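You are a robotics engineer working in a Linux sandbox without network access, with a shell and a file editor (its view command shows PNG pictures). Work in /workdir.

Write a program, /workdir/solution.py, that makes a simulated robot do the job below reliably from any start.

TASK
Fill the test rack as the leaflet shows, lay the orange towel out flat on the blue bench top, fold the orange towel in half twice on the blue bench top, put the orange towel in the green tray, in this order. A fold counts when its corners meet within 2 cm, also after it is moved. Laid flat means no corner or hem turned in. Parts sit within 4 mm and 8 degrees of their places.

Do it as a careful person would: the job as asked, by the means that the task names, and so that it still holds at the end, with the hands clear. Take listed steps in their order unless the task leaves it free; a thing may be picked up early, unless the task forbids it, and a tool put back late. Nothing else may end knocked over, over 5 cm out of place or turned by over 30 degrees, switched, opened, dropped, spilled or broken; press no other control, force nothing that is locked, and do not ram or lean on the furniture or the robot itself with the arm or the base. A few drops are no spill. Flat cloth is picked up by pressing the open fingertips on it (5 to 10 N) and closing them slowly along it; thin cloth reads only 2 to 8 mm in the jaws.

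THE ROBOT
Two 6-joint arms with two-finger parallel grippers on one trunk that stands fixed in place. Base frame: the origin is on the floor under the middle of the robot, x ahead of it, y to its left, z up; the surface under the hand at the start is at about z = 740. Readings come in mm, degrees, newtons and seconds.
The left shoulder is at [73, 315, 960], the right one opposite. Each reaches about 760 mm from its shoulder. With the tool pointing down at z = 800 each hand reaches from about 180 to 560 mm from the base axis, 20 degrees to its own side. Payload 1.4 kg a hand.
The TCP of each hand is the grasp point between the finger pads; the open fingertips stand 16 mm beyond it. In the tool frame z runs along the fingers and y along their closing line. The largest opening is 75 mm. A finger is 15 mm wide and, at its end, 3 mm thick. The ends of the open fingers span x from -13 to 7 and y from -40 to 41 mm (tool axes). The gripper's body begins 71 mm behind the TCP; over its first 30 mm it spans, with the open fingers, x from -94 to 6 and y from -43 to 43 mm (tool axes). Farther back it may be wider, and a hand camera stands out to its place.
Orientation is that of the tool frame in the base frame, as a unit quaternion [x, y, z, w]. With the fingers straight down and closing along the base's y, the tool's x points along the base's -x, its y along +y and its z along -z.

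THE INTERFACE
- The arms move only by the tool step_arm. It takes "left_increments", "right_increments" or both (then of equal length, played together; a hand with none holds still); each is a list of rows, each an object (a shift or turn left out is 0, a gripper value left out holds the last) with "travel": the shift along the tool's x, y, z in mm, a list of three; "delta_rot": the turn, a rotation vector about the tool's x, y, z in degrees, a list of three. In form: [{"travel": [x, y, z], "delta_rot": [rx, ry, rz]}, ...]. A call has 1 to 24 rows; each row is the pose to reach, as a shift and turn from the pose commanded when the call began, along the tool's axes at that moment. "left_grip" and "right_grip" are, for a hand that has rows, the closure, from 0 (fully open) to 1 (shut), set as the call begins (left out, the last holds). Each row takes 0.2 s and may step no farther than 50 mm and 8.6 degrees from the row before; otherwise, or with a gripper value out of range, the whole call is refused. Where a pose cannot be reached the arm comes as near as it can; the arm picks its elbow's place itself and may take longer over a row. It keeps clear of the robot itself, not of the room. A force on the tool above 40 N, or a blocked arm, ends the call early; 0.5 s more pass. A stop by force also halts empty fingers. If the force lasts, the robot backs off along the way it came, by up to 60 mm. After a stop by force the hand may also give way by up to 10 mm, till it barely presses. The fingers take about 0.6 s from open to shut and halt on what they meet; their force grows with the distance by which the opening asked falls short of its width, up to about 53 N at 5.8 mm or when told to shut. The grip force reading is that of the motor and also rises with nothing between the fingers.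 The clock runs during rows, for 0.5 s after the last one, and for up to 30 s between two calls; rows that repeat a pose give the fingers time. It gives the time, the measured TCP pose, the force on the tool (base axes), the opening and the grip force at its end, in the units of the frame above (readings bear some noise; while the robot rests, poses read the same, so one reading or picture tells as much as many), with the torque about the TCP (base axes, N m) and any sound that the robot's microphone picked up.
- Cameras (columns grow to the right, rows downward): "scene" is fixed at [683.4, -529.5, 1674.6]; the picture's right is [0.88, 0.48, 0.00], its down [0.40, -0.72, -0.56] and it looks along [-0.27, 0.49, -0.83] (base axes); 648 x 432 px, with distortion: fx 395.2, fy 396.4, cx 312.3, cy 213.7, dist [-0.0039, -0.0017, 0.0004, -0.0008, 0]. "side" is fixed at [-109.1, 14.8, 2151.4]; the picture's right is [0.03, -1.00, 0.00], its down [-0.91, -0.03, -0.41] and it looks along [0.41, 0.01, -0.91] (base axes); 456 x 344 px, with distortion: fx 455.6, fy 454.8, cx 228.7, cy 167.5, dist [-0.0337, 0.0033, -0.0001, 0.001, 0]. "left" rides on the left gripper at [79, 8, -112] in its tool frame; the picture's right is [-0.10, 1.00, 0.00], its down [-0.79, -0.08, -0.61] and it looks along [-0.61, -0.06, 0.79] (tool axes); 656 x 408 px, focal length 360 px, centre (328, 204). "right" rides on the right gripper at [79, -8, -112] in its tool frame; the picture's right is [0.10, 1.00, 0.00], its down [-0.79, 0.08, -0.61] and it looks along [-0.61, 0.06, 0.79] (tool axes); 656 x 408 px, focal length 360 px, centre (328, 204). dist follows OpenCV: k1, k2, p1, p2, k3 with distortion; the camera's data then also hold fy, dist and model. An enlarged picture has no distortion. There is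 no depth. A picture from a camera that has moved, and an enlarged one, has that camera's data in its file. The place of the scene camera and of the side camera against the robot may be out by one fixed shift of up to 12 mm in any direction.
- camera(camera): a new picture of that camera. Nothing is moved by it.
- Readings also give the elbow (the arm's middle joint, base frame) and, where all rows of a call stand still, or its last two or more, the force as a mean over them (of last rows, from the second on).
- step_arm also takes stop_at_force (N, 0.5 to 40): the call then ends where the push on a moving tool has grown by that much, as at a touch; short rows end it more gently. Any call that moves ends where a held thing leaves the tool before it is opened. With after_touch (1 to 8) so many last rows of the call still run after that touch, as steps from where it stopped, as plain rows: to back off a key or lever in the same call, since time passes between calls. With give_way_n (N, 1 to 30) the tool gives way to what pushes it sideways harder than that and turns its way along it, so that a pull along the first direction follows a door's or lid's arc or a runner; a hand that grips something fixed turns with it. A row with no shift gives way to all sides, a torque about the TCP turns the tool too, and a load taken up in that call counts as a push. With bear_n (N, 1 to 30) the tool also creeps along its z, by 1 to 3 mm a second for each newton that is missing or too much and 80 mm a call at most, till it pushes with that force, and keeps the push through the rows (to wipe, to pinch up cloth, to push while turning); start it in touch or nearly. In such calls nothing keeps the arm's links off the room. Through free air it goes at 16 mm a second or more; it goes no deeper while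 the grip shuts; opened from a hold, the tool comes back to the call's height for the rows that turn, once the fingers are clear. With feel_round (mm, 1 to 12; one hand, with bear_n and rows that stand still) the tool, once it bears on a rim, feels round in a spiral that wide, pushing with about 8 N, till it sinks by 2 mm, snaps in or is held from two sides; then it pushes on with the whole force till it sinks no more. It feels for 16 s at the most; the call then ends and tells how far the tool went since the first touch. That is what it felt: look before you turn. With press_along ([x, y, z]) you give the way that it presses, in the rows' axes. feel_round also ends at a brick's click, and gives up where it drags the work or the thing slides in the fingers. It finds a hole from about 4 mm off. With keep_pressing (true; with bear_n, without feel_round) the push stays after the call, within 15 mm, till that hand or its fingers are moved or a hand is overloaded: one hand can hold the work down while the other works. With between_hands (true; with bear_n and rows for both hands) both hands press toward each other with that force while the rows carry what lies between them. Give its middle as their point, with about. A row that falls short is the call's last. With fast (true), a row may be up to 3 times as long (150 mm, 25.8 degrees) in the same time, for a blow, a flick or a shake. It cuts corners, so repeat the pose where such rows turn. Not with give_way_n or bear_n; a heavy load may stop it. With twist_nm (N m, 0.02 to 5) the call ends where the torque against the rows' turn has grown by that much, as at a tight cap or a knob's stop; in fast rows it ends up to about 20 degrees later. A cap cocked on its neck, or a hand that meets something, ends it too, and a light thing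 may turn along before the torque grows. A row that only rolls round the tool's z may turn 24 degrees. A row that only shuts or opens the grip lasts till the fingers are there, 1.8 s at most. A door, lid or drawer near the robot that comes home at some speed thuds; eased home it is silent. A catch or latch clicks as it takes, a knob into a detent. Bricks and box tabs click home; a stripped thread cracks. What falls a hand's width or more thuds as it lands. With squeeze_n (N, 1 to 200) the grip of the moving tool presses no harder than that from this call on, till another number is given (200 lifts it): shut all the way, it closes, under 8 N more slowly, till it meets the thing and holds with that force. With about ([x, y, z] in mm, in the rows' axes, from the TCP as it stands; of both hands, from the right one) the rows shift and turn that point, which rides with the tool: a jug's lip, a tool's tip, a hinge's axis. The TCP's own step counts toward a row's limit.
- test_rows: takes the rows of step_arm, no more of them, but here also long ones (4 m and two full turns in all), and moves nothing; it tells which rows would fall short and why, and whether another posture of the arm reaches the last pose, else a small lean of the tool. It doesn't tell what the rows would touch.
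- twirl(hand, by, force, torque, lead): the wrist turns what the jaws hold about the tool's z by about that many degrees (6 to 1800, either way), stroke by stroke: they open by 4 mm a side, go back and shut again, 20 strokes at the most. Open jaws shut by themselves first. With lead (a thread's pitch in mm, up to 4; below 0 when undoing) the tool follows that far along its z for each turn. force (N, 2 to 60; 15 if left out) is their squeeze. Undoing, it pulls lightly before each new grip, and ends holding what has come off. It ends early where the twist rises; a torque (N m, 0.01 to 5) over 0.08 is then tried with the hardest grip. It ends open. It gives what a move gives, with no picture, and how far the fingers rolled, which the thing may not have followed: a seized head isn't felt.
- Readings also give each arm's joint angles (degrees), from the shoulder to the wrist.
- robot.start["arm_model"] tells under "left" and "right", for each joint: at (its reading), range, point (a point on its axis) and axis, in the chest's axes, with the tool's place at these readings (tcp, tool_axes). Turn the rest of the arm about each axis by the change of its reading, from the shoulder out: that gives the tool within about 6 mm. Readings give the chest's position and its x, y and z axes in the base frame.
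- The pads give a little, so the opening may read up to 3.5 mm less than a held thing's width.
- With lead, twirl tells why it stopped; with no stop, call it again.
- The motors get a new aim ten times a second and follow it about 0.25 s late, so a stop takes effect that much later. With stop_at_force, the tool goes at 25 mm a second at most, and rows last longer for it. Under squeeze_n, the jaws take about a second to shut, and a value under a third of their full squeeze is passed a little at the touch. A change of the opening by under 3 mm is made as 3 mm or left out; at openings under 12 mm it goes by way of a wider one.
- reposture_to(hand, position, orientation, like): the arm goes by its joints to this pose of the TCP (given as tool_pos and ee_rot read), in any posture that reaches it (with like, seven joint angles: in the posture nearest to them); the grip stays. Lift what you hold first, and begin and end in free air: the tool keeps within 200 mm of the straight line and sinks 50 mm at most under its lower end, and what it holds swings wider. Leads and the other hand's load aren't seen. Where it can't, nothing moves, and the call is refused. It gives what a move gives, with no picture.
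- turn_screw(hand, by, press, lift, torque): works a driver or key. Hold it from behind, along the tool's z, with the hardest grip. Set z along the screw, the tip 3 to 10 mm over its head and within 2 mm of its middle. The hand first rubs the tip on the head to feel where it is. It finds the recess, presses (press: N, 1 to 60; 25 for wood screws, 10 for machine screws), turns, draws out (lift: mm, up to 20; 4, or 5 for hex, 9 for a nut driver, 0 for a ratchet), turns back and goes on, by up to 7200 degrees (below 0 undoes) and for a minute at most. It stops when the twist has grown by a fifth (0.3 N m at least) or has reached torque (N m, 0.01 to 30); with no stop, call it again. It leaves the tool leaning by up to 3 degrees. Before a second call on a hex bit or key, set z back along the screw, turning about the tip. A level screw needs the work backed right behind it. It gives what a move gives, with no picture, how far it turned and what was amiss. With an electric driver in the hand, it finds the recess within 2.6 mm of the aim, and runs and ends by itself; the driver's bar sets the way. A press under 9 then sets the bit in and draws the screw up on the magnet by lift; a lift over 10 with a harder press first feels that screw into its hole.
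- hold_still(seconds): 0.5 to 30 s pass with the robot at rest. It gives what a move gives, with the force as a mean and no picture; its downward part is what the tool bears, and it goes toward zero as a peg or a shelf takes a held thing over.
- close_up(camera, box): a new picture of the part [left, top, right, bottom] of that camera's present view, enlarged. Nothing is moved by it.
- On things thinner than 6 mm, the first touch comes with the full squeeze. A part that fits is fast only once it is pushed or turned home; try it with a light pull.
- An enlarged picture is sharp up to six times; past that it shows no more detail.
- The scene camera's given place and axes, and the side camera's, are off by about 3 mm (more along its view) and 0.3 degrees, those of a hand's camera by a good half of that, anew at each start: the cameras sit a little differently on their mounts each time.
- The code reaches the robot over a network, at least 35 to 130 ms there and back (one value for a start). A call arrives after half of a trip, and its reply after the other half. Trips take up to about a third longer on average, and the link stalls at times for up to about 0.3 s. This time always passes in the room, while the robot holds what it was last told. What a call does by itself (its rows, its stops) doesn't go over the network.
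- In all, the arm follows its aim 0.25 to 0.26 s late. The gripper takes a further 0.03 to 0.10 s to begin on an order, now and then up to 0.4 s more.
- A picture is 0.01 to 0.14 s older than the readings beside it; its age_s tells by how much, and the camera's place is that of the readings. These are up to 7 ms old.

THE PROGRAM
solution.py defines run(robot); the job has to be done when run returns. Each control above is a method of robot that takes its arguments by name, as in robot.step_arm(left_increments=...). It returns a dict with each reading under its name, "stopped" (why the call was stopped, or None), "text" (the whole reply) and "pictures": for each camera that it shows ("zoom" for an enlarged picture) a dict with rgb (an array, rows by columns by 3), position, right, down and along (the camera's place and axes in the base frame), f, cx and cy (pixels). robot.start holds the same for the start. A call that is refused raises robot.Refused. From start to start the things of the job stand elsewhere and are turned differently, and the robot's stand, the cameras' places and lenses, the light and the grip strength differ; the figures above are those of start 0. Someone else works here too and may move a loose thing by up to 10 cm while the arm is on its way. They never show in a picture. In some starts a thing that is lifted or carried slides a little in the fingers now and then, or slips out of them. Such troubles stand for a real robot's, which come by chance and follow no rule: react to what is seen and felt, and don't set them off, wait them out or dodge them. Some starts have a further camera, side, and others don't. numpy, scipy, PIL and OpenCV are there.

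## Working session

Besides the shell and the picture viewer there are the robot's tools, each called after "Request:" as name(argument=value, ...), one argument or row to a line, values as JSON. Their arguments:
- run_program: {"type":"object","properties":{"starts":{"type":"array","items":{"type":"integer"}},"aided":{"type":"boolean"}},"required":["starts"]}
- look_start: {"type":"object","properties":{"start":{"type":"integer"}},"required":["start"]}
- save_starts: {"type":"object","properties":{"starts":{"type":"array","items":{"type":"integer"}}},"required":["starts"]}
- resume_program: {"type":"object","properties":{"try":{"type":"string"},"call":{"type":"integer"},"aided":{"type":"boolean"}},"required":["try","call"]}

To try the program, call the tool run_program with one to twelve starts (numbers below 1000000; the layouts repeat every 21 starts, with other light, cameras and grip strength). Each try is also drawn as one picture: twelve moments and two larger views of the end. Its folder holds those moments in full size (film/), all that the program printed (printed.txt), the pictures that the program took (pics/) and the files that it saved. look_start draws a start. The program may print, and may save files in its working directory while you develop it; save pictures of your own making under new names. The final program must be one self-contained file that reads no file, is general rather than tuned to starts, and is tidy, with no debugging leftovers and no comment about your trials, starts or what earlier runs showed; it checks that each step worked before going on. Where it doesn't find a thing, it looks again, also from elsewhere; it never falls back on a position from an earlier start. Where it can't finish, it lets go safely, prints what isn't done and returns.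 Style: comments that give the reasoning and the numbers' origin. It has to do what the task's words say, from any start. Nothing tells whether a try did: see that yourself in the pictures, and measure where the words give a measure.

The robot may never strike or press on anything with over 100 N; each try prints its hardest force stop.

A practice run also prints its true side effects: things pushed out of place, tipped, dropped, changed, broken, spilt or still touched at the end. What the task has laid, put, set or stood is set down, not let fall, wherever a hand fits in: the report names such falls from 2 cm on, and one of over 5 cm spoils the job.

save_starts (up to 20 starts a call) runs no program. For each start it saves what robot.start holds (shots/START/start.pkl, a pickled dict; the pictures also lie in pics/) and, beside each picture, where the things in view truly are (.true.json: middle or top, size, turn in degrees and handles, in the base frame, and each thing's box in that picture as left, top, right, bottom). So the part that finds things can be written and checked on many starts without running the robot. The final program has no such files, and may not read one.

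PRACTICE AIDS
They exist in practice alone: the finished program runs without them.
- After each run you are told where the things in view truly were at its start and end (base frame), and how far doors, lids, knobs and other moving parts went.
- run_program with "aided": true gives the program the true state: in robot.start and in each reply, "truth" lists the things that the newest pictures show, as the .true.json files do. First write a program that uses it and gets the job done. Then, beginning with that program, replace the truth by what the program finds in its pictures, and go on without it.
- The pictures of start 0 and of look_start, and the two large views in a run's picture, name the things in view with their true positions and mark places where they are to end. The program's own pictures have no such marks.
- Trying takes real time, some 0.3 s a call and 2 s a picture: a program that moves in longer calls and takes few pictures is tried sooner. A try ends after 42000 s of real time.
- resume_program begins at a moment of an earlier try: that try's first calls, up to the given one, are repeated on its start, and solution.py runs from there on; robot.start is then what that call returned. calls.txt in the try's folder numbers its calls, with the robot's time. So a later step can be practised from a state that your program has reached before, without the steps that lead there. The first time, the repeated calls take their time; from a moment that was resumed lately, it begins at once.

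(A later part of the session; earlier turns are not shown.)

Request:
run_program(
  starts=[1000,1001,1002,1003,1004,1005,1006,1007,1008,1009,1010,1011],
  aided=false,
)

```text
start 1000: the program ran to its end; ended at 2042 s after 934 calls; force stops 0; side effects: none; picture: runs/047_start1000/film.png
truly, at the start (base frame, mm): acidity test bottle middle [400.0, 319.0, 776.0], turned -92.0 degrees; sample vial middle [218.0, 647.0, 770.0], turned 97.0 degrees; ammonia test bottle middle [263.0, 638.0, 776.0], turned 92.0 degrees; sample vial middle [317.0, 596.0, 770.0], turned 66.0 degrees; nitrite test bottle middle [266.0, 244.0, 776.0], turned 164.0 degrees; sample vial middle [194.0, 238.0, 770.0], turned 86.0 degrees; sample cup middle [279.0, 416.0, 765.0], turned -15.0 degrees; orange towel middle [446.0, 458.0, 762.0], its own corners [[443.0, 495.0, 743.0], [523.0, 397.0, 744.0], [455.0, 357.0, 777.0], [343.0, 534.0, 743.0]], 27% lying open; blue bench top top [515.0, 190.0, 740.0], turned -90.0 degrees; green tray top [430.0, -150.0, 744.0], turned -90.0 degrees; test rack middle [245.0, -130.0, 754.0], turned -90.0 degrees; towel tray middle [430.0, -150.0, 755.0], turned -90.0 degrees
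truly, at the end (base frame, mm): acidity test bottle middle [267.0, -62.0, 782.0], turned -46.0 degrees; sample vial middle [223.0, -150.0, 776.0], turned -90.0 degrees; ammonia test bottle middle [267.0, -106.0, 782.0], turned -27.0 degrees; sample vial middle [223.0, -106.0, 776.0], turned -90.0 degrees; nitrite test bottle middle [267.0, -150.0, 782.0], turned 29.0 degrees; sample vial middle [223.0, -62.0, 776.0], turned 90.0 degrees; sample cup middle [245.0, -199.0, 771.0], turned 178.0 degrees; orange towel middle [416.0, -151.0, 756.0], its own corners [[344.0, -53.0, 757.0], [350.0, -54.0, 752.0], [357.0, -60.0, 747.0], [345.0, -70.0, 767.0]], 26% lying open; blue bench top top [515.0, 190.0, 740.0], turned -90.0 degrees; green tray top [430.0, -151.0, 744.0], turned -90.0 degrees; test strip pack middle [230.0, -845.0, 756.0], turned -89.0 degrees; barley pellet pack middle [315.0, -845.0, 759.0], turned -89.0 degrees; liner patch pack middle [400.0, -845.0, 753.0], turned -91.0 degrees
Trying again: the hem that lies open ends at neither hand.
Trying again: the hem that lies open ends at neither hand.
Done after 1030 s: laying the towel flat.
Done after 1088 s: the first fold.
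The folded towel's corners lie 27 mm apart.
Trying again: the second fold has not worked; it covers [149. 211.] mm.
Trying again: the hem that lies open ends at neither hand.
Trying again: no corner of the towel lay free.
Trying again: the hem that lies open ends at neither hand.
Trying again: the right hand can't get at the towel's corner.
Trying again: the towel's corner is not where it was.
Done after 1854 s: laying the towel flat.
Done after 1912 s: the first fold.
The folded towel's corners lie 19 mm apart.
Done after 1974 s: the second fold.
The folded towel's corners lie 18 mm apart.
Done after 2032 s: putting the towel in the tray.

start 1001: the program ran to its end; ended at 2442 s after 1135 calls; force stops 0; side effects: none; picture: runs/047_start1001/film.png
truly, at the start (base frame, mm): acidity test bottle middle [353.0, 457.0, 776.0], turned 111.0 degrees; sample vial middle [449.0, 605.0, 770.0], turned -144.0 degrees; ammonia test bottle middle [464.0, 219.0, 776.0], turned 105.0 degrees; sample vial middle [423.0, 321.0, 770.0], turned 82.0 degrees; nitrite test bottle middle [329.0, 140.0, 776.0], turned -63.0 degrees; sample vial middle [387.0, 553.0, 770.0], turned -111.0 degrees; sample cup middle [334.0, 255.0, 765.0], turned 17.0 degrees; orange towel middle [586.0, 375.0, 762.0], its own corners [[586.0, 407.0, 743.0], [651.0, 301.0, 744.0], [578.0, 271.0, 775.0], [493.0, 462.0, 743.0]], 27% lying open; blue bench top top [615.0, 90.0, 740.0], turned -90.0 degrees; green tray top [530.0, -250.0, 744.0], turned -90.0 degrees; test rack middle [345.0, -230.0, 754.0], turned -90.0 degrees; towel tray middle [530.0, -250.0, 755.0], turned -90.0 degrees
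truly, at the end (base frame, mm): acidity test bottle middle [368.0, -162.0, 782.0], turned 52.0 degrees; sample vial middle [322.0, -250.0, 776.0], turned 89.0 degrees; ammonia test bottle middle [366.0, -206.0, 782.0], turned 0.0 degrees; sample vial middle [322.0, -162.0, 776.0], turned 0.0 degrees; nitrite test bottle middle [366.0, -250.0, 782.0], turned -77.0 degrees; sample vial middle [322.0, -205.0, 776.0], turned 180.0 degrees; sample cup middle [344.0, -298.0, 771.0], turned -47.0 degrees; orange towel middle [413.0, 45.0, 754.0], its own corners [[374.0, 118.0, 766.0], [388.0, -105.0, 743.0], [399.0, -113.0, 747.0], [374.0, 96.0, 787.0]], 31% lying open; blue bench top top [615.0, 90.0, 740.0], turned -90.0 degrees; green tray top [530.0, -250.0, 744.0], turned -90.0 degrees; test rack middle [345.0, -230.0, 754.0], turned -90.0 degrees
Trying again: the jaws did not close on the cup.
Done after 723 s: laying the towel flat.
Done after 781 s: the first fold.
The folded towel's corners lie 17 mm apart.
Done after 844 s: the second fold.
The folded towel's corners lie 24 mm apart.
Trying again: putting the towel in the tray has not worked; it covers [159. 221.] mm.
Trying again: the towel lay beyond the left hand's reach.
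Done after 1274 s: laying the towel flat.
Done after 1328 s: the first fold.
The folded towel's corners lie 24 mm apart.
Trying again: the second fold has not worked; it covers [154. 216.] mm.
Trying again: no corner of the towel lay free.
Trying again: the hem that lies open ends at neither hand.
Trying again: the hem that lies open ends at neither hand.
Done after 2184 s: laying the towel flat.
Done after 2243 s: the first fold.
The folded towel's corners lie 21 mm apart.
Done after 2305 s: the second fold.
Trying again: putting the towel in the tray has not worked; it covers [157. 223.] mm.
Trying again: the towel lay beyond the left hand's reach.
Trying again: the towel does not come to lie flat.
Giving up: the time is up.  Not done: laying the towel flat, the first fold, the second fold, putting the towel in the tray.

start 1002: the program ran to its end; ended at 1447 s after 702 calls; force stops 0; side effects: none; picture: runs/047_start1002/film.png
truly, at the start (base frame, mm): acidity test bottle middle [340.0, 272.0, 776.0], turned 50.0 degrees; sample vial middle [314.0, 338.0, 770.0], turned -66.0 degrees; ammonia test bottle middle [279.0, 594.0, 776.0], turned 131.0 degrees; sample vial middle [269.0, 452.0, 770.0], turned -9.0 degrees; nitrite test bottle middle [334.0, 125.0, 776.0], turned -17.0 degrees; sample vial middle [285.0, 493.0, 770.0], turned 62.0 degrees; sample cup middle [333.0, 210.0, 765.0], turned -168.0 degrees; orange towel middle [501.0, 398.0, 760.0], its own corners [[521.0, 438.0, 743.0], [544.0, 318.0, 744.0], [457.0, 282.0, 743.0], [441.0, 516.0, 743.0]], 30% lying open; blue bench top top [565.0, 40.0, 740.0], turned -90.0 degrees; green tray top [480.0, -300.0, 744.0], turned -90.0 degrees; test rack middle [295.0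, -280.0, 754.0], turned -90.0 degrees; towel tray middle [480.0, -300.0, 755.0], turned -90.0 degrees
truly, at the end (base frame, mm): acidity test bottle middle [316.0, -212.0, 782.0], turned 50.0 degrees; sample vial middle [272.0, -212.0, 776.0], turned -91.0 degrees; ammonia test bottle middle [316.0, -256.0, 782.0], turned 26.0 degrees; sample vial middle [272.0, -255.0, 776.0], turned -90.0 degrees; nitrite test bottle middle [316.0, -300.0, 782.0], turned -33.0 degrees; sample vial middle [272.0, -300.0, 776.0], turned 0.0 degrees; sample cup middle [294.0, -349.0, 771.0], turned 68.0 degrees; orange towel middle [470.0, -309.0, 756.0], its own corners [[399.0, -227.0, 764.0], [397.0, -228.0, 747.0], [404.0, -215.0, 753.0], [393.0, -216.0, 760.0]], 27% lying open; blue bench top top [565.0, 40.0, 740.0], turned -90.0 degrees; green tray top [480.0, -301.0, 744.0], turned -90.0 degrees; test rack middle [295.0, -280.0, 754.0], turned -90.0 degrees; towel tray middle [480.0, -301.0, 755.0], turned -90.0 degrees
Trying again: the hem that lies open ends at neither hand.
Trying again: the towel has not unfolded as it hung.
Trying again: the hem that lies open ends at neither hand.
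Trying again: the hem that lies open ends at neither hand.
Trying again: the hem that lies open ends at neither hand.
Done after 1260 s: laying the towel flat.
Done after 1314 s: the first fold.
The folded towel's corners lie 18 mm apart.
Done after 1378 s: the second fold.
The folded towel's corners lie 12 mm apart.
Done after 1440 s: putting the towel in the tray.

start 1003: the program ran to its end; ended at 2434 s after 1159 calls; force stops 0; side effects: none; picture: runs/047_start1003/film.png
truly, at the start (base frame, mm): acidity test bottle middle [298.0, 208.0, 776.0], turned -50.0 degrees; sample vial middle [296.0, 142.0, 770.0], turned 97.0 degrees; ammonia test bottle middle [365.0, 426.0, 776.0], turned -80.0 degrees; sample vial middle [258.0, 400.0, 770.0], turned 90.0 degrees; nitrite test bottle middle [294.0, 582.0, 776.0], turned -147.0 degrees; sample vial middle [311.0, 481.0, 770.0], turned -57.0 degrees; sample cup middle [262.0, 305.0, 765.0], turned -43.0 degrees; orange towel middle [517.0, 315.0, 761.0], its own corners [[515.0, 346.0, 742.0], [581.0, 241.0, 744.0], [508.0, 212.0, 772.0], [423.0, 398.0, 743.0]], 28% lying open; blue bench top top [565.0, 40.0, 740.0], turned -90.0 degrees; green tray top [480.0, -300.0, 744.0], turned -90.0 degrees; test rack middle [295.0, -280.0, 754.0], turned -90.0 degrees; towel tray middle [480.0, -300.0, 755.0], turned -90.0 degrees
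truly, at the end (base frame, mm): acidity test bottle middle [316.0, -212.0, 782.0], turned -125.0 degrees; sample vial middle [272.0, -212.0, 776.0], turned -90.0 degrees; ammonia test bottle middle [316.0, -256.0, 782.0], turned 174.0 degrees; sample vial middle [272.0, -256.0, 776.0], turned 0.0 degrees; nitrite test bottle middle [316.0, -300.0, 782.0], turned 107.0 degrees; sample vial middle [272.0, -299.0, 776.0], turned -90.0 degrees; sample cup middle [294.0, -349.0, 771.0], turned -149.0 degrees; orange towel middle [488.0, 116.0, 747.0], its own corners [[343.0, 176.0, 747.0], [581.0, -110.0, 746.0], [357.0, 35.0, 747.0], [534.0, 359.0, 750.0]], 58% lying open; blue bench top top [565.0, 40.0, 740.0], turned -90.0 degrees; green tray top [480.0, -301.0, 744.0], turned -90.0 degrees; test rack middle [295.0, -280.0, 754.0], turned -90.0 degrees; towel tray middle [480.0, -301.0, 755.0], turned -90.0 degrees
Trying again: the vial does not go into its hole.
Done after 827 s: laying the towel flat.
Done after 884 s: the first fold.
The folded towel's corners lie 28 mm apart.
Trying again: the second fold has not worked; it covers [153. 211.] mm.
Trying again: no corner of the towel lay free.
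Trying again: the hem that lies open ends at neither hand.
Trying again: the left hand has caught more than a corner.
Trying again: the hem that lies open ends at neither hand.
Done after 1850 s: laying the towel flat.
Done after 1906 s: the first fold.
The folded towel's corners lie 22 mm apart.
Done after 1976 s: the second fold.
Trying again: putting the towel in the tray has not worked; it covers [165. 232.] mm.
Trying again: the towel lay beyond the left hand's reach.
Trying again: the towel has not unfolded as it hung.
Trying again: the hem that lies open ends at neither hand.
Trying again: the hem that lies open ends at neither hand.
Trying again: the towel does not come to lie flat.
Giving up: the time is up.  Not done: laying the towel flat, the first fold, the second fold, putting the towel in the tray.

start 1004: the program ran to its end; ended at 2277 s after 1021 calls; force stops 0; side effects: none; picture: runs/047_start1004/film.png
truly, at the start (base frame, mm): acidity test bottle middle [520.0, 427.0, 776.0], turned -41.0 degrees; sample vial middle [289.0, 486.0, 770.0], turned 70.0 degrees; ammonia test bottle middle [396.0, 317.0, 776.0], turned -81.0 degrees; sample vial middle [363.0, 187.0, 770.0], turned 166.0 degrees; nitrite test bottle middle [435.0, 438.0, 776.0], turned -155.0 degrees; sample vial middle [306.0, 429.0, 770.0], turned 145.0 degrees; sample cup middle [378.0, 125.0, 765.0], turned 15.0 degrees; orange towel middle [568.0, 288.0, 762.0], its own corners [[568.0, 323.0, 743.0], [645.0, 220.0, 743.0], [572.0, 188.0, 771.0], [470.0, 364.0, 743.0]], 28% lying open; blue bench top top [615.0, -10.0, 740.0], turned -90.0 degrees; green tray top [530.0, -350.0, 744.0], turned -90.0 degrees; test rack middle [345.0, -330.0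, 754.0], turned -90.0 degrees
truly, at the end (base frame, mm): acidity test bottle middle [367.0, -261.0, 782.0], turned -117.0 degrees; sample vial middle [323.0, -350.0, 776.0], turned 0.0 degrees; ammonia test bottle middle [366.0, -305.0, 782.0], turned 175.0 degrees; sample vial middle [322.0, -262.0, 776.0], turned 90.0 degrees; nitrite test bottle middle [366.0, -349.0, 782.0], turned 102.0 degrees; sample vial middle [323.0, -305.0, 776.0], turned 180.0 degrees; sample cup middle [344.0, -399.0, 771.0], turned -90.0 degrees; orange towel middle [520.0, -360.0, 756.0], its own corners [[459.0, -266.0, 747.0], [458.0, -283.0, 769.0], [450.0, -259.0, 760.0], [449.0, -263.0, 754.0]], 26% lying open; blue bench top top [615.0, -10.0, 740.0], turned -90.0 degrees; green tray top [526.0, -364.0, 744.0], turned -93.0 degrees; test rack middle [345.0, -330.0, 754.0], turned -90.0 degrees; towel tray middle [526.0, -364.0, 755.0], turned -93.0 degrees
Done after 826 s: laying the towel flat.
Done after 886 s: the first fold.
Trying again: the left hand does not catch both layers.
The folded towel's corners lie 17 mm apart.
Done after 995 s: the second fold.
Trying again: putting the towel in the tray has not worked; it covers [164. 232.] mm.
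Trying again: the towel lay beyond the left hand's reach.
Trying again: a move ended early: out of reach.
Done after 1705 s: laying the towel flat.
Done after 1765 s: the first fold.
The folded towel's corners lie 15 mm apart.
Done after 1833 s: the second fold.
Trying again: putting the towel in the tray has not worked; it covers [159. 226.] mm.
Trying again: the towel lay beyond the left hand's reach.
Done after 2096 s: laying the towel flat.
Done after 2153 s: the first fold.
The folded towel's corners lie 27 mm apart.
Not done: bringing them within 2 cm.  There is no time to fold it anew.
Done after 2214 s: the second fold.
The folded towel's corners lie 27 mm apart.
Not done: bringing them within 2 cm.  There is no time to fold it anew.
Done after 2270 s: putting the towel in the tray.

start 1005: the program ran to its end; ended at 2454 s after 1101 calls; force stops 0; side effects: none; picture: runs/047_start1005/film.png
truly, at the start (base frame, mm): acidity test bottle middle [408.0, 515.0, 776.0], turned 158.0 degrees; sample vial middle [406.0, 271.0, 770.0], turned 151.0 degrees; ammonia test bottle middle [314.0, 493.0, 776.0], turned 141.0 degrees; sample vial middle [326.0, 124.0, 770.0], turned -47.0 degrees; nitrite test bottle middle [450.0, 612.0, 776.0], turned -42.0 degrees; sample vial middle [379.0, 457.0, 770.0], turned -139.0 degrees; sample cup middle [303.0, 329.0, 765.0], turned -88.0 degrees; orange towel middle [567.0, 361.0, 760.0], its own corners [[576.0, 396.0, 743.0], [616.0, 278.0, 743.0], [535.0, 243.0, 747.0], [502.0, 466.0, 743.0]], 31% lying open; blue bench top top [615.0, 90.0, 740.0], turned -90.0 degrees; green tray top [530.0, -250.0, 744.0], turned -90.0 degrees; test rack middle [345.0, -230.0, 754.0], turned -90.0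 degrees
truly, at the end (base frame, mm): acidity test bottle middle [366.0, -161.0, 782.0], turned 158.0 degrees; sample vial middle [322.0, -206.0, 776.0], turned 90.0 degrees; ammonia test bottle middle [367.0, -206.0, 782.0], turned 45.0 degrees; sample vial middle [323.0, -162.0, 776.0], turned 0.0 degrees; nitrite test bottle middle [366.0, -250.0, 782.0], turned 151.0 degrees; sample vial middle [322.0, -249.0, 776.0], turned 180.0 degrees; sample cup middle [345.0, -298.0, 771.0], turned 165.0 degrees; orange towel middle [479.0, 118.0, 747.0], its own corners [[416.0, -27.0, 754.0], [543.0, 338.0, 766.0], [328.0, 262.0, 743.0], [463.0, -108.0, 743.0]], 64% lying open; blue bench top top [615.0, 90.0, 740.0], turned -90.0 degrees; green tray top [530.0, -250.0, 744.0], turned -90.0 degrees; test rack middle [345.0, -230.0, 754.0], turned -90.0 degrees
Done after 674 s: laying the towel flat.
Done after 734 s: the first fold.
The folded towel's corners lie 28 mm apart.
Trying again: the second fold has not worked; it covers [151. 211.] mm.
Trying again: the towel has not unfolded as it hung.
Trying again: the hem that lies open ends at neither hand.
Trying again: the hem that lies open ends at neither hand.
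Done after 1390 s: laying the towel flat.
Done after 1449 s: the first fold.
The folded towel's corners lie 22 mm apart.
Trying again: the second fold has not worked; it covers [152. 206.] mm.
Trying again: the towel has not unfolded as it hung.
Trying again: the hem that lies open ends at neither hand.
Trying again: the hem that lies open ends at neither hand.
Trying again: the right hand has caught more than a corner.
Trying again: the hem that lies open ends at neither hand.
Trying again: the right hand has caught more than a corner.
Trying again: the right hand has caught both flaps.
Trying again: the towel does not come to lie flat.
Giving up: the time is up.  Not done: laying the towel flat, the first fold, the second fold, putting the towel in the tray.

start 1006: the program ran to its end; ended at 2430 s after 1149 calls; force stops 0; side effects: none; picture: runs/047_start1006/film.png
truly, at the start (base frame, mm): acidity test bottle middle [490.0, 496.0, 776.0], turned -177.0 degrees; sample vial middle [391.0, 472.0, 770.0], turned -17.0 degrees; ammonia test bottle middle [470.0, 264.0, 776.0], turned 117.0 degrees; sample vial middle [351.0, 121.0, 770.0], turned 71.0 degrees; nitrite test bottle middle [371.0, 365.0, 776.0], turned 150.0 degrees; sample vial middle [424.0, 349.0, 770.0], turned -2.0 degrees; sample cup middle [328.0, 185.0, 765.0], turned -134.0 degrees; orange towel middle [639.0, 321.0, 760.0], its own corners [[654.0, 358.0, 743.0], [688.0, 242.0, 744.0], [605.0, 207.0, 745.0], [582.0, 435.0, 743.0]], 30% lying open; blue bench top top [665.0, 40.0, 740.0], turned -90.0 degrees; green tray top [580.0, -300.0, 744.0], turned -90.0 degrees; test rack middle [395.0, -280.0, 754.0], turned -90.0 degrees
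truly, at the end (base frame, mm): acidity test bottle middle [417.0, -211.0, 782.0], turned -148.0 degrees; sample vial middle [373.0, -299.0, 776.0], turned -91.0 degrees; ammonia test bottle middle [417.0, -256.0, 782.0], turned 12.0 degrees; sample vial middle [372.0, -211.0, 776.0], turned -90.0 degrees; sample cup middle [395.0, -349.0, 771.0], turned 105.0 degrees; orange towel middle [573.0, 100.0, 749.0], its own corners [[579.0, 253.0, 755.0], [501.0, -65.0, 743.0], [552.0, -101.0, 752.0], [433.0, 228.0, 746.0]], 53% lying open; blue bench top top [665.0, 40.0, 740.0], turned -90.0 degrees; green tray top [589.0, -311.0, 744.0], turned -87.0 degrees; test rack middle [395.0, -280.0, 754.0], turned -90.0 degrees
Trying again: the hem that lies open ends at neither hand.
Done after 938 s: laying the towel flat.
Done after 994 s: the first fold.
The folded towel's corners lie 20 mm apart.
Done after 1059 s: the second fold.
Trying again: putting the towel in the tray has not worked; it covers [156. 225.] mm.
Trying again: the towel lay beyond the left hand's reach.
Trying again: the hem that lies open ends at neither hand.
Done after 1429 s: laying the towel flat.
Done after 1486 s: the first fold.
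Trying again: the left hand does not catch both layers.
Trying again: the second fold has not worked; it covers [147. 228.] mm.
Trying again: the towel has not unfolded as it hung.
Trying again: the hem that lies open ends at neither hand.
Done after 2037 s: laying the towel flat.
Done after 2094 s: the first fold.
Trying again: the second fold has not worked; it covers [162. 210.] mm.
Trying again: no corner of the towel lay free.
Trying again: the hem that lies open ends at neither hand.
Trying again: the towel does not come to lie flat.
Giving up: the time is up.  Not done: laying the towel flat, the first fold, the second fold, putting the towel in the tray.

start 1007: the program ran to its end; ended at 71 s after 37 calls; force stops 0; side effects: none; picture: runs/047_start1007/film.png
truly, at the start (base frame, mm): acidity test bottle middle [363.0, 465.0, 776.0], turned -35.0 degrees; sample vial middle [244.0, 227.0, 770.0], turned -47.0 degrees; ammonia test bottle middle [278.0, 282.0, 776.0], turned -157.0 degrees; sample vial middle [458.0, 202.0, 770.0], turned 73.0 degrees; nitrite test bottle middle [321.0, 383.0, 776.0], turned 82.0 degrees; sample vial middle [354.0, 161.0, 770.0], turned -18.0 degrees; sample cup middle [277.0, 129.0, 765.0], turned -179.0 degrees; orange towel middle [489.0, 398.0, 762.0], its own corners [[485.0, 433.0, 743.0], [576.0, 349.0, 744.0], [510.0, 301.0, 769.0], [385.0, 462.0, 743.0]], 27% lying open; blue bench top top [565.0, 40.0, 740.0], turned -90.0 degrees; green tray top [480.0, -300.0, 744.0], turned -90.0 degrees; test rack middle [295.0, -280.0, 754.0], turned -90.0 degrees; towel tray middle [480.0, -300.0, 755.0], turned -90.0 degrees
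truly, at the end (base frame, mm): acidity test bottle middle [363.0, 465.0, 776.0], turned -35.0 degrees; sample vial middle [244.0, 227.0, 770.0], turned -47.0 degrees; ammonia test bottle middle [278.0, 282.0, 776.0], turned -157.0 degrees; sample vial middle [458.0, 202.0, 770.0], turned 73.0 degrees; nitrite test bottle middle [321.0, 383.0, 776.0], turned 82.0 degrees; sample vial middle [354.0, 161.0, 770.0], turned -18.0 degrees; sample cup middle [277.0, 129.0, 765.0], turned -179.0 degrees; orange towel middle [489.0, 398.0, 762.0], its own corners [[485.0, 433.0, 743.0], [576.0, 349.0, 744.0], [510.0, 301.0, 769.0], [385.0, 462.0, 743.0]], 27% lying open; blue bench top top [565.0, 40.0, 740.0], turned -90.0 degrees; green tray top [480.0, -300.0, 744.0], turned -90.0 degrees; test rack middle [295.0, -280.0, 754.0], turned -90.0 degrees; towel tray middle [480.0, -300.0, 755.0], turned -90.0 degrees
Giving up: a move ended early: out of reach.  Not done: filling the rack, laying the towel flat, the first fold, the second fold, putting the towel in the tray.

start 1008: the program ran to its end; ended at 2594 s after 1183 calls; force stops 0; side effects: none; picture: runs/047_start1008/film.png
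truly, at the start (base frame, mm): acidity test bottle middle [392.0, 314.0, 776.0], turned -128.0 degrees; sample vial middle [426.0, 520.0, 770.0], turned -171.0 degrees; ammonia test bottle middle [397.0, 372.0, 776.0], turned 100.0 degrees; sample vial middle [285.0, 208.0, 770.0], turned -103.0 degrees; nitrite test bottle middle [321.0, 422.0, 776.0], turned -164.0 degrees; sample vial middle [501.0, 118.0, 770.0], turned 124.0 degrees; sample cup middle [360.0, 111.0, 765.0], turned 174.0 degrees; orange towel middle [586.0, 337.0, 762.0], its own corners [[588.0, 374.0, 743.0], [655.0, 268.0, 744.0], [582.0, 230.0, 769.0], [496.0, 429.0, 743.0]], 29% lying open; blue bench top top [615.0, -10.0, 740.0], turned -90.0 degrees; green tray top [530.0, -350.0, 744.0], turned -90.0 degrees; test rack middle [345.0, -330.0, 754.0], turned -90.0 degrees
truly, at the end (base frame, mm): acidity test bottle middle [366.0, -262.0, 782.0], turned 157.0 degrees; sample vial middle [322.0, -350.0, 776.0], turned 90.0 degrees; ammonia test bottle middle [366.0, -306.0, 782.0], turned 10.0 degrees; sample vial middle [322.0, -305.0, 776.0], turned 180.0 degrees; nitrite test bottle middle [366.0, -350.0, 782.0], turned 91.0 degrees; sample vial middle [322.0, -261.0, 776.0], turned 90.0 degrees; sample cup middle [344.0, -399.0, 771.0], turned 146.0 degrees; orange towel middle [529.0, -359.0, 756.0], its own corners [[462.0, -265.0, 759.0], [460.0, -257.0, 754.0], [465.0, -261.0, 747.0], [460.0, -283.0, 765.0]], 27% lying open; blue bench top top [615.0, -10.0, 740.0], turned -90.0 degrees; green tray top [528.0, -353.0, 744.0], turned -90.0 degrees; test rack middle [345.0, -330.0, 754.0], turned -90.0 degrees; towel tray middle [528.0, -353.0, 755.0], turned -90.0 degrees
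Done after 702 s: laying the towel flat.
Done after 758 s: the first fold.
The folded towel's corners lie 27 mm apart.
Trying again: the second fold has not worked; it covers [158. 209.] mm.
Trying again: no corner of the towel lay free.
Done after 1202 s: laying the towel flat.
Done after 1258 s: the first fold.
The folded towel's corners lie 23 mm apart.
Trying again: the second fold has not worked; it covers [151. 208.] mm.
Trying again: the towel has not unfolded as it hung.
Trying again: the hem that lies open ends at neither hand.
Done after 1649 s: laying the towel flat.
Done after 1706 s: the first fold.
The folded towel's corners lie 28 mm apart.
Trying again: the second fold has not worked; it covers [159. 210.] mm.
Trying again: no corner of the towel lay free.
Trying again: the towel has not unfolded as it hung.
Trying again: the towel has not unfolded as it hung.
Trying again: the towel has not unfolded as it hung.
Trying again: the towel has not unfolded as it hung.
Trying again: the hem that lies open ends at neither hand.
Done after 2406 s: laying the towel flat.
Done after 2462 s: the first fold.
The folded towel's corners lie 17 mm apart.
Done after 2531 s: the second fold.
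The folded towel's corners lie 26 mm apart.
Not done: bringing them within 2 cm.  There is no time to fold it anew.
Done after 2587 s: putting the towel in the tray.

start 1009: the program ran to its end; ended at 2534 s after 1138 calls; force stops 0; side effects: none; picture: runs/047_start1009/film.png
truly, at the start (base frame, mm): acidity test bottle middle [476.0, 260.0, 776.0], turned 53.0 degrees; sample vial middle [406.0, 388.0, 770.0], turned -119.0 degrees; ammonia test bottle middle [444.0, 504.0, 776.0], turned -142.0 degrees; sample vial middle [396.0, 260.0, 770.0], turned -59.0 degrees; nitrite test bottle middle [482.0, 328.0, 776.0], turned -44.0 degrees; sample vial middle [426.0, 136.0, 770.0], turned 92.0 degrees; sample cup middle [548.0, 113.0, 765.0], turned -94.0 degrees; orange towel middle [693.0, 331.0, 762.0], its own corners [[704.0, 366.0, 743.0], [755.0, 250.0, 744.0], [684.0, 229.0, 778.0], [619.0, 435.0, 744.0]], 28% lying open; blue bench top top [715.0, -10.0, 740.0], turned -90.0 degrees; green tray top [630.0, -350.0, 744.0], turned -90.0 degrees; test rack middle [445.0, -330.0, 754.0], turned -90.0 degrees
truly, at the end (base frame, mm): acidity test bottle middle [467.0, -262.0, 782.0], turned 97.0 degrees; sample vial middle [422.0, -350.0, 776.0], turned -180.0 degrees; ammonia test bottle middle [466.0, -306.0, 782.0], turned 87.0 degrees; sample vial middle [422.0, -306.0, 776.0], turned -90.0 degrees; nitrite test bottle middle [467.0, -350.0, 782.0], turned -180.0 degrees; sample vial middle [422.0, -261.0, 776.0], turned 90.0 degrees; sample cup middle [444.0, -399.0, 771.0], turned 117.0 degrees; orange towel middle [602.0, 55.0, 750.0], its own corners [[571.0, 261.0, 743.0], [516.0, -111.0, 743.0], [500.0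, -119.0, 752.0], [573.0, 244.0, 758.0]], 42% lying open; blue bench top top [715.0, -10.0, 740.0], turned -90.0 degrees; green tray top [630.0, -351.0, 744.0], turned -90.0 degrees; test rack middle [445.0, -330.0, 754.0], turned -90.0 degrees
Trying again: the hem that lies open ends at neither hand.
Trying again: the right hand has caught more than a corner.
Trying again: the hem that lies open ends at neither hand.
Trying again: the right hand has caught more than a corner.
Trying again: the hem that lies open ends at neither hand.
Trying again: the right hand has caught more than a corner.
Trying again: the hem that lies open ends at neither hand.
Trying again: the right hand has caught more than a corner.
Trying again: the hem that lies open ends at neither hand.
Trying again: the right hand has caught more than a corner.
Trying again: the hem that lies open ends at neither hand.
Trying again: the hem that lies open ends at neither hand.
Done after 2133 s: laying the towel flat.
Done after 2187 s: the first fold.
The folded towel's corners lie 15 mm apart.
Done after 2248 s: the second fold.
Trying again: putting the towel in the tray has not worked; it covers [163. 231.] mm.
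Trying again: the towel lay beyond the left hand's reach.
Trying again: the right hand has caught both flaps.
Trying again: the towel does not come to lie flat.
Giving up: the time is up.  Not done: laying the towel flat, the first fold, the second fold, putting the towel in the tray.

start 1010: the program ran to its end; ended at 2075 s after 956 calls; force stops 0; side effects: none; picture: runs/047_start1010/film.png
truly, at the start (base frame, mm): acidity test bottle middle [346.0, 180.0, 776.0], turned 147.0 degrees; sample vial middle [256.0, 543.0, 770.0], turned -137.0 degrees; ammonia test bottle middle [334.0, 466.0, 776.0], turned -174.0 degrees; sample vial middle [322.0, 677.0, 770.0], turned 18.0 degrees; nitrite test bottle middle [279.0, 426.0, 776.0], turned 30.0 degrees; sample vial middle [295.0, 317.0, 770.0], turned 164.0 degrees; sample cup middle [356.0, 570.0, 765.0], turned 17.0 degrees; orange towel middle [499.0, 417.0, 762.0], its own corners [[495.0, 453.0, 743.0], [576.0, 357.0, 743.0], [509.0, 313.0, 776.0], [395.0, 492.0, 743.0]], 28% lying open; blue bench top top [565.0, 140.0, 740.0], turned -90.0 degrees; green tray top [480.0, -200.0, 744.0], turned -90.0 degrees; test rack middle [295.0, -180.0, 754.0], turned -90.0 degrees; towel tray middle [480.0, -200.0, 755.0], turned -90.0 degrees
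truly, at the end (base frame, mm): acidity test bottle middle [317.0, -112.0, 782.0], turned 148.0 degrees; sample vial middle [273.0, -156.0, 776.0], turned 180.0 degrees; ammonia test bottle middle [316.0, -156.0, 782.0], turned 80.0 degrees; sample vial middle [272.0, -200.0, 776.0], turned 0.0 degrees; nitrite test bottle middle [317.0, -198.0, 782.0], turned -75.0 degrees; sample vial middle [273.0, -112.0, 776.0], turned 90.0 degrees; sample cup middle [295.0, -248.0, 771.0], turned -89.0 degrees; orange towel middle [473.0, -203.0, 756.0], its own corners [[406.0, -103.0, 757.0], [406.0, -107.0, 752.0], [416.0, -108.0, 747.0], [406.0, -123.0, 769.0]], 26% lying open; blue bench top top [565.0, 140.0, 740.0], turned -90.0 degrees; green tray top [480.0, -200.0, 744.0], turned -90.0 degrees; test strip pack middle [280.0, -895.0, 756.0], turned -89.0 degrees; barley pellet pack middle [365.0, -895.0, 759.0], turned -89.0 degrees
Trying again: the hem that lies open ends at neither hand.
Done after 769 s: laying the towel flat.
Done after 829 s: the first fold.
The folded towel's corners lie 44 mm apart.
Trying again: the second fold has not worked; it covers [153. 211.] mm.
Trying again: no corner of the towel lay free.
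Trying again: the hem that lies open ends at neither hand.
Trying again: the left hand has caught more than a corner.
Done after 1880 s: laying the towel flat.
Done after 1938 s: the first fold.
The folded towel's corners lie 19 mm apart.
Done after 2003 s: the second fold.
The folded towel's corners lie 21 mm apart.
Done after 2066 s: putting the towel in the tray.

start 1011: the program ran to its end; ended at 1481 s after 679 calls; force stops 0; side effects: none; picture: runs/047_start1011/film.png
truly, at the start (base frame, mm): acidity test bottle middle [320.0, 118.0, 776.0], turned 98.0 degrees; sample vial middle [312.0, 366.0, 770.0], turned -126.0 degrees; ammonia test bottle middle [368.0, 273.0, 776.0], turned -117.0 degrees; sample vial middle [250.0, 183.0, 770.0], turned 18.0 degrees; nitrite test bottle middle [246.0, 306.0, 776.0], turned 120.0 degrees; sample vial middle [360.0, 526.0, 770.0], turned 39.0 degrees; sample cup middle [266.0, 545.0, 765.0], turned -128.0 degrees; orange towel middle [521.0, 330.0, 762.0], its own corners [[524.0, 367.0, 743.0], [600.0, 263.0, 743.0], [531.0, 225.0, 767.0], [423.0, 412.0, 743.0]], 28% lying open; blue bench top top [565.0, 40.0, 740.0], turned -90.0 degrees; green tray top [480.0, -300.0, 744.0], turned -90.0 degrees; test rack middle [295.0, -280.0, 754.0], turned -90.0 degrees; towel tray middle [480.0, -300.0, 755.0], turned -90.0 degrees
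truly, at the end (base frame, mm): acidity test bottle middle [317.0, -212.0, 782.0], turned 143.0 degrees; sample vial middle [272.0, -256.0, 776.0], turned 180.0 degrees; ammonia test bottle middle [316.0, -255.0, 782.0], turned 137.0 degrees; sample vial middle [272.0, -212.0, 776.0], turned 0.0 degrees; nitrite test bottle middle [316.0, -298.0, 782.0], turned 15.0 degrees; sample vial middle [272.0, -299.0, 776.0], turned 0.0 degrees; sample cup middle [294.0, -348.0, 771.0], turned 120.0 degrees; orange towel middle [471.0, -301.0, 756.0], its own corners [[398.0, -204.0, 760.0], [396.0, -210.0, 754.0], [404.0, -215.0, 747.0], [402.0, -223.0, 765.0]], 26% lying open; blue bench top top [565.0, 40.0, 740.0], turned -90.0 degrees; green tray top [480.0, -300.0, 744.0], turned -90.0 degrees; test rack middle [295.0, -280.0, 754.0], turned -90.0 degrees; towel tray middle [480.0, -300.0, 755.0], turned -90.0 degrees
Done after 712 s: laying the towel flat.
Done after 769 s: the first fold.
The folded towel's corners lie 24 mm apart.
Trying again: the second fold has not worked; it covers [151. 209.] mm.
Trying again: the left hand has caught more than a corner.
Done after 1280 s: laying the towel flat.
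Done after 1337 s: the first fold.
The folded towel's corners lie 16 mm apart.
Done after 1404 s: the second fold.
The folded towel's corners lie 19 mm apart.
Done after 1473 s: putting the towel in the tray.
```

```bash
cd /workdir; ls runs/047_start1007 runs/047_start1007/pics; tail -8 runs/047_start1007/calls.txt | cut -c1-400; ls runs/047_start1000/pics | wc -l; ls runs/047_start1000/pics | tail -8; cat src/30_calibrate.py; grep -n -A25 'def get_ready' src/50_bench.py
```

```text
runs/047_start1007:
calls.txt
film
film.png
pics
printed.txt
solution.py

runs/047_start1007/pics:
000_left.json
000_left.png
000_right.json
000_right.png
000_scene.json
000_scene.png
000_side.json
000_side.png
003_scene.json
003_scene.png
004_zoom.json
004_zoom.png
005_scene.json
005_scene.png
006_zoom.json
006_zoom.png
007_side.json
007_side.png
008_zoom.json
008_zoom.png
010_right.json
010_right.png
013_right.json
013_right.png
014_zoom.json
014_zoom.png
018_right.json
018_right.png
022_right.json
022_right.png
029_left.json
029_left.png
032_left.json
032_left.png
033_zoom.json
033_zoom.png
035_left.json
035_left.png
036_zoom.json
036_zoom.png
039_left.json
039_left.png
040_zoom.json
040_zoom.png
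30 54.1 s close_up
31 57.9 s step_arm
32 58.0 s camera
33 58.1 s close_up
34 62.4 s step_arm
35 67.8 s step_arm
36 69.6 s step_arm
37 70.5 s reposture_to
512
979_side.json
979_side.png
981_right.json
981_right.png
984_right.json
984_right.png
987_right.json
987_right.png
# ------------------------------------------------------------- calibration
# The rack is flat, finely marked and of known height, so each picture of it
# tells where the camera was.  A few such pictures give the errors of both arms
# and of the fixed cameras, all against the same rack.

FINGERTIPS = np.array([[6.6, -39, 13.2], [6.6, 39, 13.2]])  # as the camera sees them, open
FIXED_ERRORS = np.array([8.0] * 3 + [0.3] * 3)              # from the brief
JOINT_PLAY = np.array([0.1, 0.1, 0.15, 0.2, 0.2, 0.2])      # what the offsets leave unexplained


class Sighting:
    """Points of the rack and the pixels at which a picture shows them."""

    def __init__(self, picture, rack, good):
        self.picture = picture
        self.points = RACK_POINTS[good][::good.sum() // 12]
        self.pixels = picture.project(placed(rack, self.points))


def sight_rack(picture, rack):
    """A sighting of the rack near the given pose, or None.  The camera's aim
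    is less sure than its place, so the camera is turned towards the match."""
    for reach, yaws, step in ((170, (-6, 0, 6), 4), (55, (-6, -3, 0, 3, 6), 2.5)):
        ranges = rack[0][:2, None] + [-reach, reach]
        score, found = match_rack(picture, *ranges, heading(rack[1][:, 0]) + np.array(yaws), step)
        rays = unit([found[0] - picture.pose[0], rack[0] - picture.pose[0]])
        picture.pose = picture.pose[0], turn(np.degrees(np.cross(*rays))) @ picture.pose[1]
    fit, good = fit_rack(picture, (rack[0], found[1]), (7, 4, 2, 1.2))
    return Sighting(picture, fit, good) if score > 0.5 and good.mean() > 0.6 else None


def calibrate(rig, rack, sightings, fingertips):
    """Set the errors of arms and cameras that explain the sightings and the
    fingertips' pixels best; returns the rack's pose."""
    spreads = ([[20, 20, 5]] + [ARM_ERRORS] * 2 + [FIXED_ERRORS] * len(rig.fixed)
               + [JOINT_PLAY] * len(sightings))
    cuts = np.cumsum([len(spread) for spread in spreads])
    readings = [rig.arms[s.picture.camera].reading_at(s.picture) if s.picture.camera in SIDE else None
                for s in sightings]

    def apply(x):
        (dx, dy, yaw), *parts = np.split(x, cuts[:-1])
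        for arm in rig.arms.values():
            arm.set_errors(parts.pop(0))
        for name in rig.fixed:
            rig.fixed_errors[name] = parts.pop(0)
        return nudged(rack, np.array([dx, dy, 0, 0, 0, yaw])), parts

    def errors(x):
        moved, plays = apply(x)
        misses = []
        for sighting, reading, play in zip(sightings, readings, plays):
            picture = sighting.picture
            if reading is None:
                pose = nudged(picture.read_pose, rig.fixed_errors[picture.camera])
            else:
                arm = rig.arms[picture.camera]
                pose = compose(arm.true_pose(reading + play), arm.true_mount)
            misses.append(picture.project(placed(moved, sighting.points), pose) - sighting.pixels)
        for picture, pixels in fingertips:
            misses.append(picture.project(FINGERTIPS, rig.arms[picture.camera].true_mount) - pixels)
        return np.concatenate([np.concatenate(misses).ravel() / 0.5, x / np.concatenate(spreads)])

    return apply(least_squares(errors, np.zeros(cuts[-1]), method="lm", ftol=1e-3).x)[0]


308:    def get_ready(self):
309-        """Find the rack, calibrate on it and map the bench."""
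310-        rig = self.rig
311-        for hand in SIDE:
312-            rig.jump(hand, PARKED[hand])
313-        self.rack = self.find_rack()
314-        sightings, fingertips, pictures = [], [], []
315-
316-        def keep(picture):
317-            pictures.append(picture)
318-            if picture.camera in SIDE:
319-                tips = find_fingertips(picture, picture.project(FINGERTIPS, rig.arms[picture.camera].mount))
320-                fingertips.extend([] if tips is None else [(picture, tips)])
321-
322-        def sight(camera):
323-            whole = rig.look(camera)
324-            keep(whole)
325-            small = whole.pixel_size(self.rack[0]) > 1.2
326-            sighting = sight_rack(rig.look(camera, placed(self.rack, RACK_CORNERS * [3, 1.8, 0])) if small else whole,
327-                                  self.rack)
328-            note("rack", ok=sighting is not None)  # DEV
329-            if sighting is not None:
330-                sightings.append(sighting)
331-                self.rack = calibrate(rig, self.rack, sightings, fingertips)
332-            return sighting is not None
333-
```

```bash
cd /workdir; cat src/20_motion.py
```

```text
# ------------------------------------------------------------------ motion

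MAX_OPENING = 75.0
ROW_TRAVEL, ROW_TURN = 48.0, 8.3    # just inside the limits of a row
# Friction keeps each joint behind its command by about this much (command
# minus reading); the figures are brought up to date after each free move.
FRICTION_LAG = np.array([0.4, 1.1, 0.7, 0.55, 0.6, 0.7])
# The expected size of an arm's errors: an offset for each joint (the brief's
# 2 to 6 degrees lie in the wrist), the shift and the turn of its camera on the
# mount, and the shift of the TCP in a middle posture ("some millimetres").
ARM_ERRORS = np.array([0.5, 0.7, 0.7, 3, 2.5, 3] + [1.5, 1.2, 2.5] + [0.2] * 3 + [4] * 3)
MIDDLE_POSTURE = np.array([0, 20, 100, 60, 0, 0.0])


def line(start, end, step=40.0):
    """Poses along a straight line, at most `step` apart."""
    count = int(max(norm(end[0] - start[0]) / step,
                    norm(turn_of(end[1] @ start[1].T)) / (step / 6), 1) + 0.999)
    return [blend(start, end, (k + 1) / count) for k in range(count)]


def swing(hand, start, end):
    """Poses between two others by way of the joints, which keeps them within
    reach; the height changes evenly."""
    first, last = joints_for(hand, start), joints_for(hand, end)
    count = int(max(norm(end[0] - start[0]) / 40, abs(last - first).max() / 7, 1) + 0.999)
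    poses = []
    for part in np.arange(1, count + 1) / count:
        point, axes = forward(hand, first + part * (last - first))
        poses.append((at_height(point, start[0][2] + part * (end[0][2] - start[0][2])), axes))
    return poses


def eased(path):
    """The path with its last step slowed.  A sudden stop throws the soft
    joints on by a few millimetres, and friction holds them there."""
    return path[:-1] + [blend(path[-2], path[-1], part) for part in (0.5, 0.8, 0.95, 1, 1)]


class Arm:
    """What an arm was told, what it reads, and how far its readings are out.

    `aim` is the pose last commanded, in the robot's own terms.  `goal` and
    `pose` are where the hand should be and is, in the room.
    """

    def __init__(self, hand, start):
        self.hand = hand
        self.set_errors(np.zeros(len(ARM_ERRORS)))
        self.lag = np.array([-FRICTION_LAG, 0 * FRICTION_LAG, FRICTION_LAG])
        self.way = np.zeros(6, int)     # how each joint last turned: -1, 0 or 1
        self.held = None                # an item, with its pose in the tool frame
        self.astray = False             # whether the robot has changed the aim by itself
        self.take(start)
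        self.target = self.read
        self.aim = forward(hand, self.read)
        self.view = Picture(hand, start["pictures"][hand])      # stands for any whole picture
        self.mount = compose(inverse(self.aim), self.view.read_pose)
        hide_hand(self.view, self)

    def take(self, reply):
        axes = Rotation.from_quat(reply[f"{self.hand}_ee_rot"]).as_matrix()
        self.read = joints_for(self.hand, (np.array(reply[f"{self.hand}_tool_pos"]), axes))
        self.width = reply[f"{self.hand}_grip_width"]
        self.force = np.array(reply[f"{self.hand}_ft_force"])

    def set_errors(self, errors):
        self.errors = errors
        self.shift = (errors[12:] + forward(self.hand, MIDDLE_POSTURE)[0]
                      - forward(self.hand, MIDDLE_POSTURE + errors[:6])[0])

    def true_pose(self, read):
        return shifted(forward(self.hand, read + self.errors[:6]), self.shift)

    def reading_for(self, pose):
        return joints_for(self.hand, shifted(pose, -self.shift)) - self.errors[:6]

    def reading_at(self, picture):
        return joints_for(self.hand, compose(picture.read_pose, inverse(self.mount)))

    @property
    def true_mount(self):
        return nudged(self.mount, self.errors[6:12])

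    @property
    def pose(self):
        return self.true_pose(self.read)

    @property
    def goal(self):
        return self.true_pose(self.target)

    def reaches(self, pose, margin=0.0):
        return within_range(self.reading_for(pose), margin)

    def lead(self, target):
        """The aim that brings the joints to `target`: each is led by its lag."""
        moving = abs(target - self.target) > 0.03
        self.way = np.where(moving, np.sign(target - self.target), self.way).astype(int)
        self.target = target
        return forward(self.hand, target + self.lag[self.way + 1, range(6)])

    def rebase(self):
        """Count the next move from where the joints are, not where they should be."""
        self.target, self.way = self.read, 0 * self.way

    def learn_lag(self, before):
        """A joint that has just turned freely shows its lag in that direction."""
        lag = joints_for(self.hand, self.aim) - self.read
        for joint in np.nonzero((self.read - before) * self.way > 0.25)[0]:
            if abs(lag[joint]) < 2 * FRICTION_LAG[joint] + 0.3:
                known = self.lag[self.way[joint] + 1]
                known[joint] += 0.35 * (lag[joint] - known[joint])


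class Rig:
    """The robot's controls in terms of true poses."""

    def __init__(self, robot):
        self.robot = robot
        self.arms = {hand: Arm(hand, robot.start) for hand in SIDE}
        self.fixed = {name: Picture(name, data) for name, data in robot.start["pictures"].items()
                      if name not in SIDE}
        self.fixed_errors = {name: np.zeros(6) for name in self.fixed}
        self.reply = robot.start

    def order(self, control, **arguments):
        try:
            self.reply = control(**arguments)
        except self.robot.Refused as refusal:
            raise Trouble(f"a move was refused: {refusal}") from refusal
        for arm in self.arms.values():
            arm.take(self.reply)

    def jump(self, hand, pose):
        """Go to a pose by the joints.  This also makes the aim known again
        after a call that has changed it by itself."""
        arm = self.arms[hand]
        arm.rebase()
        aim = arm.lead(arm.reading_for(pose))
        q, side = joints_for(hand, aim).tolist(), SIDE[hand]
        self.order(self.robot.reposture_to, hand=hand, position=aim[0].tolist(),
                   orientation=Rotation.from_matrix(aim[1]).as_quat().tolist(),
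                   like=[-side * q[0], q[1], 0, q[2], q[3], 90 + side * q[4], side * q[5]])
        arm.aim, arm.astray = aim, False

    def play(self, paths, free=True, **options):
        """Take the hands along their lists of poses, all in the same time.
        `free` says that they touch nothing on the way."""
        count = max(len(path) for path in paths.values())
        arms = [self.arms[hand] for hand in paths]
        rows = [[arm.aim for arm in arms]]
        for k in range(count):
            aims = [arm.lead(arm.reading_for(path[min(k, len(path) - 1)]))
                    for arm, path in zip(arms, paths.values())]
            pairs = list(zip(rows[-1], aims))
            parts = int(max(max(norm(b[0] - a[0]) / ROW_TRAVEL,
                                norm(turn_of(b[1] @ a[1].T)) / ROW_TURN) for a, b in pairs)) + 1
            rows += [[blend(a, b, (n + 1) / parts) for a, b in pairs] for n in range(parts)]
        before = [arm.read for arm in arms]
        for first in range(1, len(rows), 24):
            self.send(arms, rows[first:first + 24], options)
        if free:
            for arm, read in zip(arms, before):
                arm.learn_lag(read)

    def send(self, arms, rows, options):
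        increments = {}
        for arm, aims in zip(arms, zip(*rows)):
            steps = [compose(inverse(arm.aim), aim) for aim in aims]
            increments[f"{arm.hand}_increments"] = [
                {"travel": shift.tolist(), "delta_rot": turn_of(axes).tolist()} for shift, axes in steps]
            arm.aim = aims[-1]
        self.order(self.robot.step_arm, **increments, **options)
        if self.reply["stopped"] or "out of reach" in self.reply["text"]:
            for arm in arms:
                arm.astray = True
            # A row that falls only a little short does no harm.
            if self.reply["stopped"] or any(abs(joints_for(arm.hand, arm.aim) - arm.read).max() > 8 for arm in arms):
                for arm in arms:
                    arm.target, arm.aim = arm.read, forward(arm.hand, arm.read)
                raise Trouble(f"a move ended early: {self.reply['stopped'] or 'out of reach'}")

    def move(self, hand, *poses, step=40.0, **options):
        """Go through the poses along straight lines."""
        path = [self.arms[hand].goal]
        for pose in poses:
            path += line(path[-1], pose, step)
        self.play({hand: eased(path)[1:]}, **options)

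    def grip(self, hands, opening, rows=1, **options):
        grips = {f"{hand}_grip": 1 - opening / MAX_OPENING for hand in hands}
        self.play({hand: [self.arms[hand].goal] * rows for hand in hands}, False, **grips, **options)

    def place_picture(self, picture):
        if picture.camera in SIDE:
            arm = self.arms[picture.camera]
            picture.pose = compose(arm.true_pose(arm.reading_at(picture)), arm.true_mount)
            if not picture.hidden.any():
                hide_hand(picture, arm)
        else:
            picture.pose = nudged(picture.read_pose, self.fixed_errors[picture.camera])
        return picture

    def look(self, camera, points=None):
        """A new picture with its camera's true pose, enlarged to the given
        points if they fill only a part of it."""
        if points is not None:
            if camera in SIDE:
                arm = self.arms[camera]
                whole, arm.view.pose = arm.view, compose(arm.pose, arm.true_mount)
            else:
                whole = self.place_picture(self.fixed[camera])
            pixels = whole.project(points)
            size = np.maximum(np.ptp(pixels, axis=0), whole.size / 6)
            size = whole.size * min((size / whole.size).max(), 1)
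            corner = np.clip((pixels.min(0) + pixels.max(0) - size) / 2, 0, whole.size - size)
            if size[0] < 0.9 * whole.size[0]:
                reply = self.robot.close_up(camera=camera, box=[int(v) for v in (*corner, *(corner + size))])
                return self.place_picture(Picture(camera, reply["pictures"]["zoom"]))
        return self.place_picture(Picture(camera, self.robot.camera(camera=camera)["pictures"][camera]))


# --------------------------------------------------------------- clearance

# The robot's own parts, as far as test_rows keeps the hands off them.
CHEST = np.array([[-75, -445, 815], [160, 445, 860]])   # the plate that carries the arms
SHOULDER_RADIUS, SHOULDER_TOP = 70.0, 1040.0


def finger_points(opening, side):
    """Points all over a finger, in the tool frame.  It is a wedge that grows
    from the tip, as given in the brief, to the gripper's body."""
    return np.array([(x, side * (opening / 2 + thick * (3 + 26 * part)), 16 - 87 * part)
                     for part in np.linspace(0, 1, 9)
                     for x in np.linspace(-13 - 81 * part, 7, 3 + int(8 * part))
                     for thick in (0, 1)])


@functools.cache
def hand_points(opening):
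    """Points all over a hand: the fingers, the body, the camera on its stalk."""
    body = [(x, y, z) for x in (-94, -60, -25, 6) for y in (-43, 0, 43) for z in (-71, -120, -170)]
    camera = [(x, y, z) for x in (35, 62, 96) for y in (-24, 24) for z in (-95, -130)]
    return np.concatenate([finger_points(opening, -1), finger_points(opening, 1), body, camera])


def hide_hand(picture, arm):
    """Mark where a hand's camera sees its own fingers and their rail."""
    rail = [(x, y, z) for x in (-94, 10) for y in (-62, 62) for z in (-58, -110)]
    for points in (finger_points(arm.width, -1), finger_points(arm.width, 1), rail):
        picture.hide(points, 0.9, arm.true_mount)


def box_distance(points, box):
    return norm(np.maximum(np.maximum(box[0] - points, points - box[1]), 0))


def column_distance(points, radius, top, square=False):
    """Distance to an upright column whose axis passes through the origin."""
    beside = np.maximum(abs(points[:, :2]) - radius, 0) if square else points[:, :2]
    beside = np.maximum(norm(beside) - (0 if square else radius), 0)
    return np.hypot(beside, np.maximum(points[:, 2] - top, 0))


def body_distance(hand, points):
    return np.minimum(box_distance(points, CHEST), column_distance(
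        points - flat(shoulder(hand), 0), SHOULDER_RADIUS, SHOULDER_TOP))


def arm_balls(hand, pose):
    """Middles and radii of balls that cover an arm and its hand."""
    joints = np.array(chain(hand, joints_for(hand, pose))[0])
    links = np.concatenate([np.linspace(a, b, count) for a, b, count in zip(joints, joints[1:], (4, 6, 3))])
    hand = np.array([(0, 0, 0, 20), (-20, 0, -40, 42), (-25, 0, -95, 55), (-62, 0, -95, 55), (79, 0, -112, 28)])
    return np.concatenate([links, placed(pose, hand[:, :3])]), np.append(np.full(len(links), 48), hand[:, 3])


def arms_apart(poses):
    """The gap between the arms when the hands have these poses."""
    (left, left_radii), (right, right_radii) = (arm_balls(hand, poses[hand]) for hand in SIDE)
    return (norm(left[:, None] - right) - left_radii[:, None] - right_radii).min()
```

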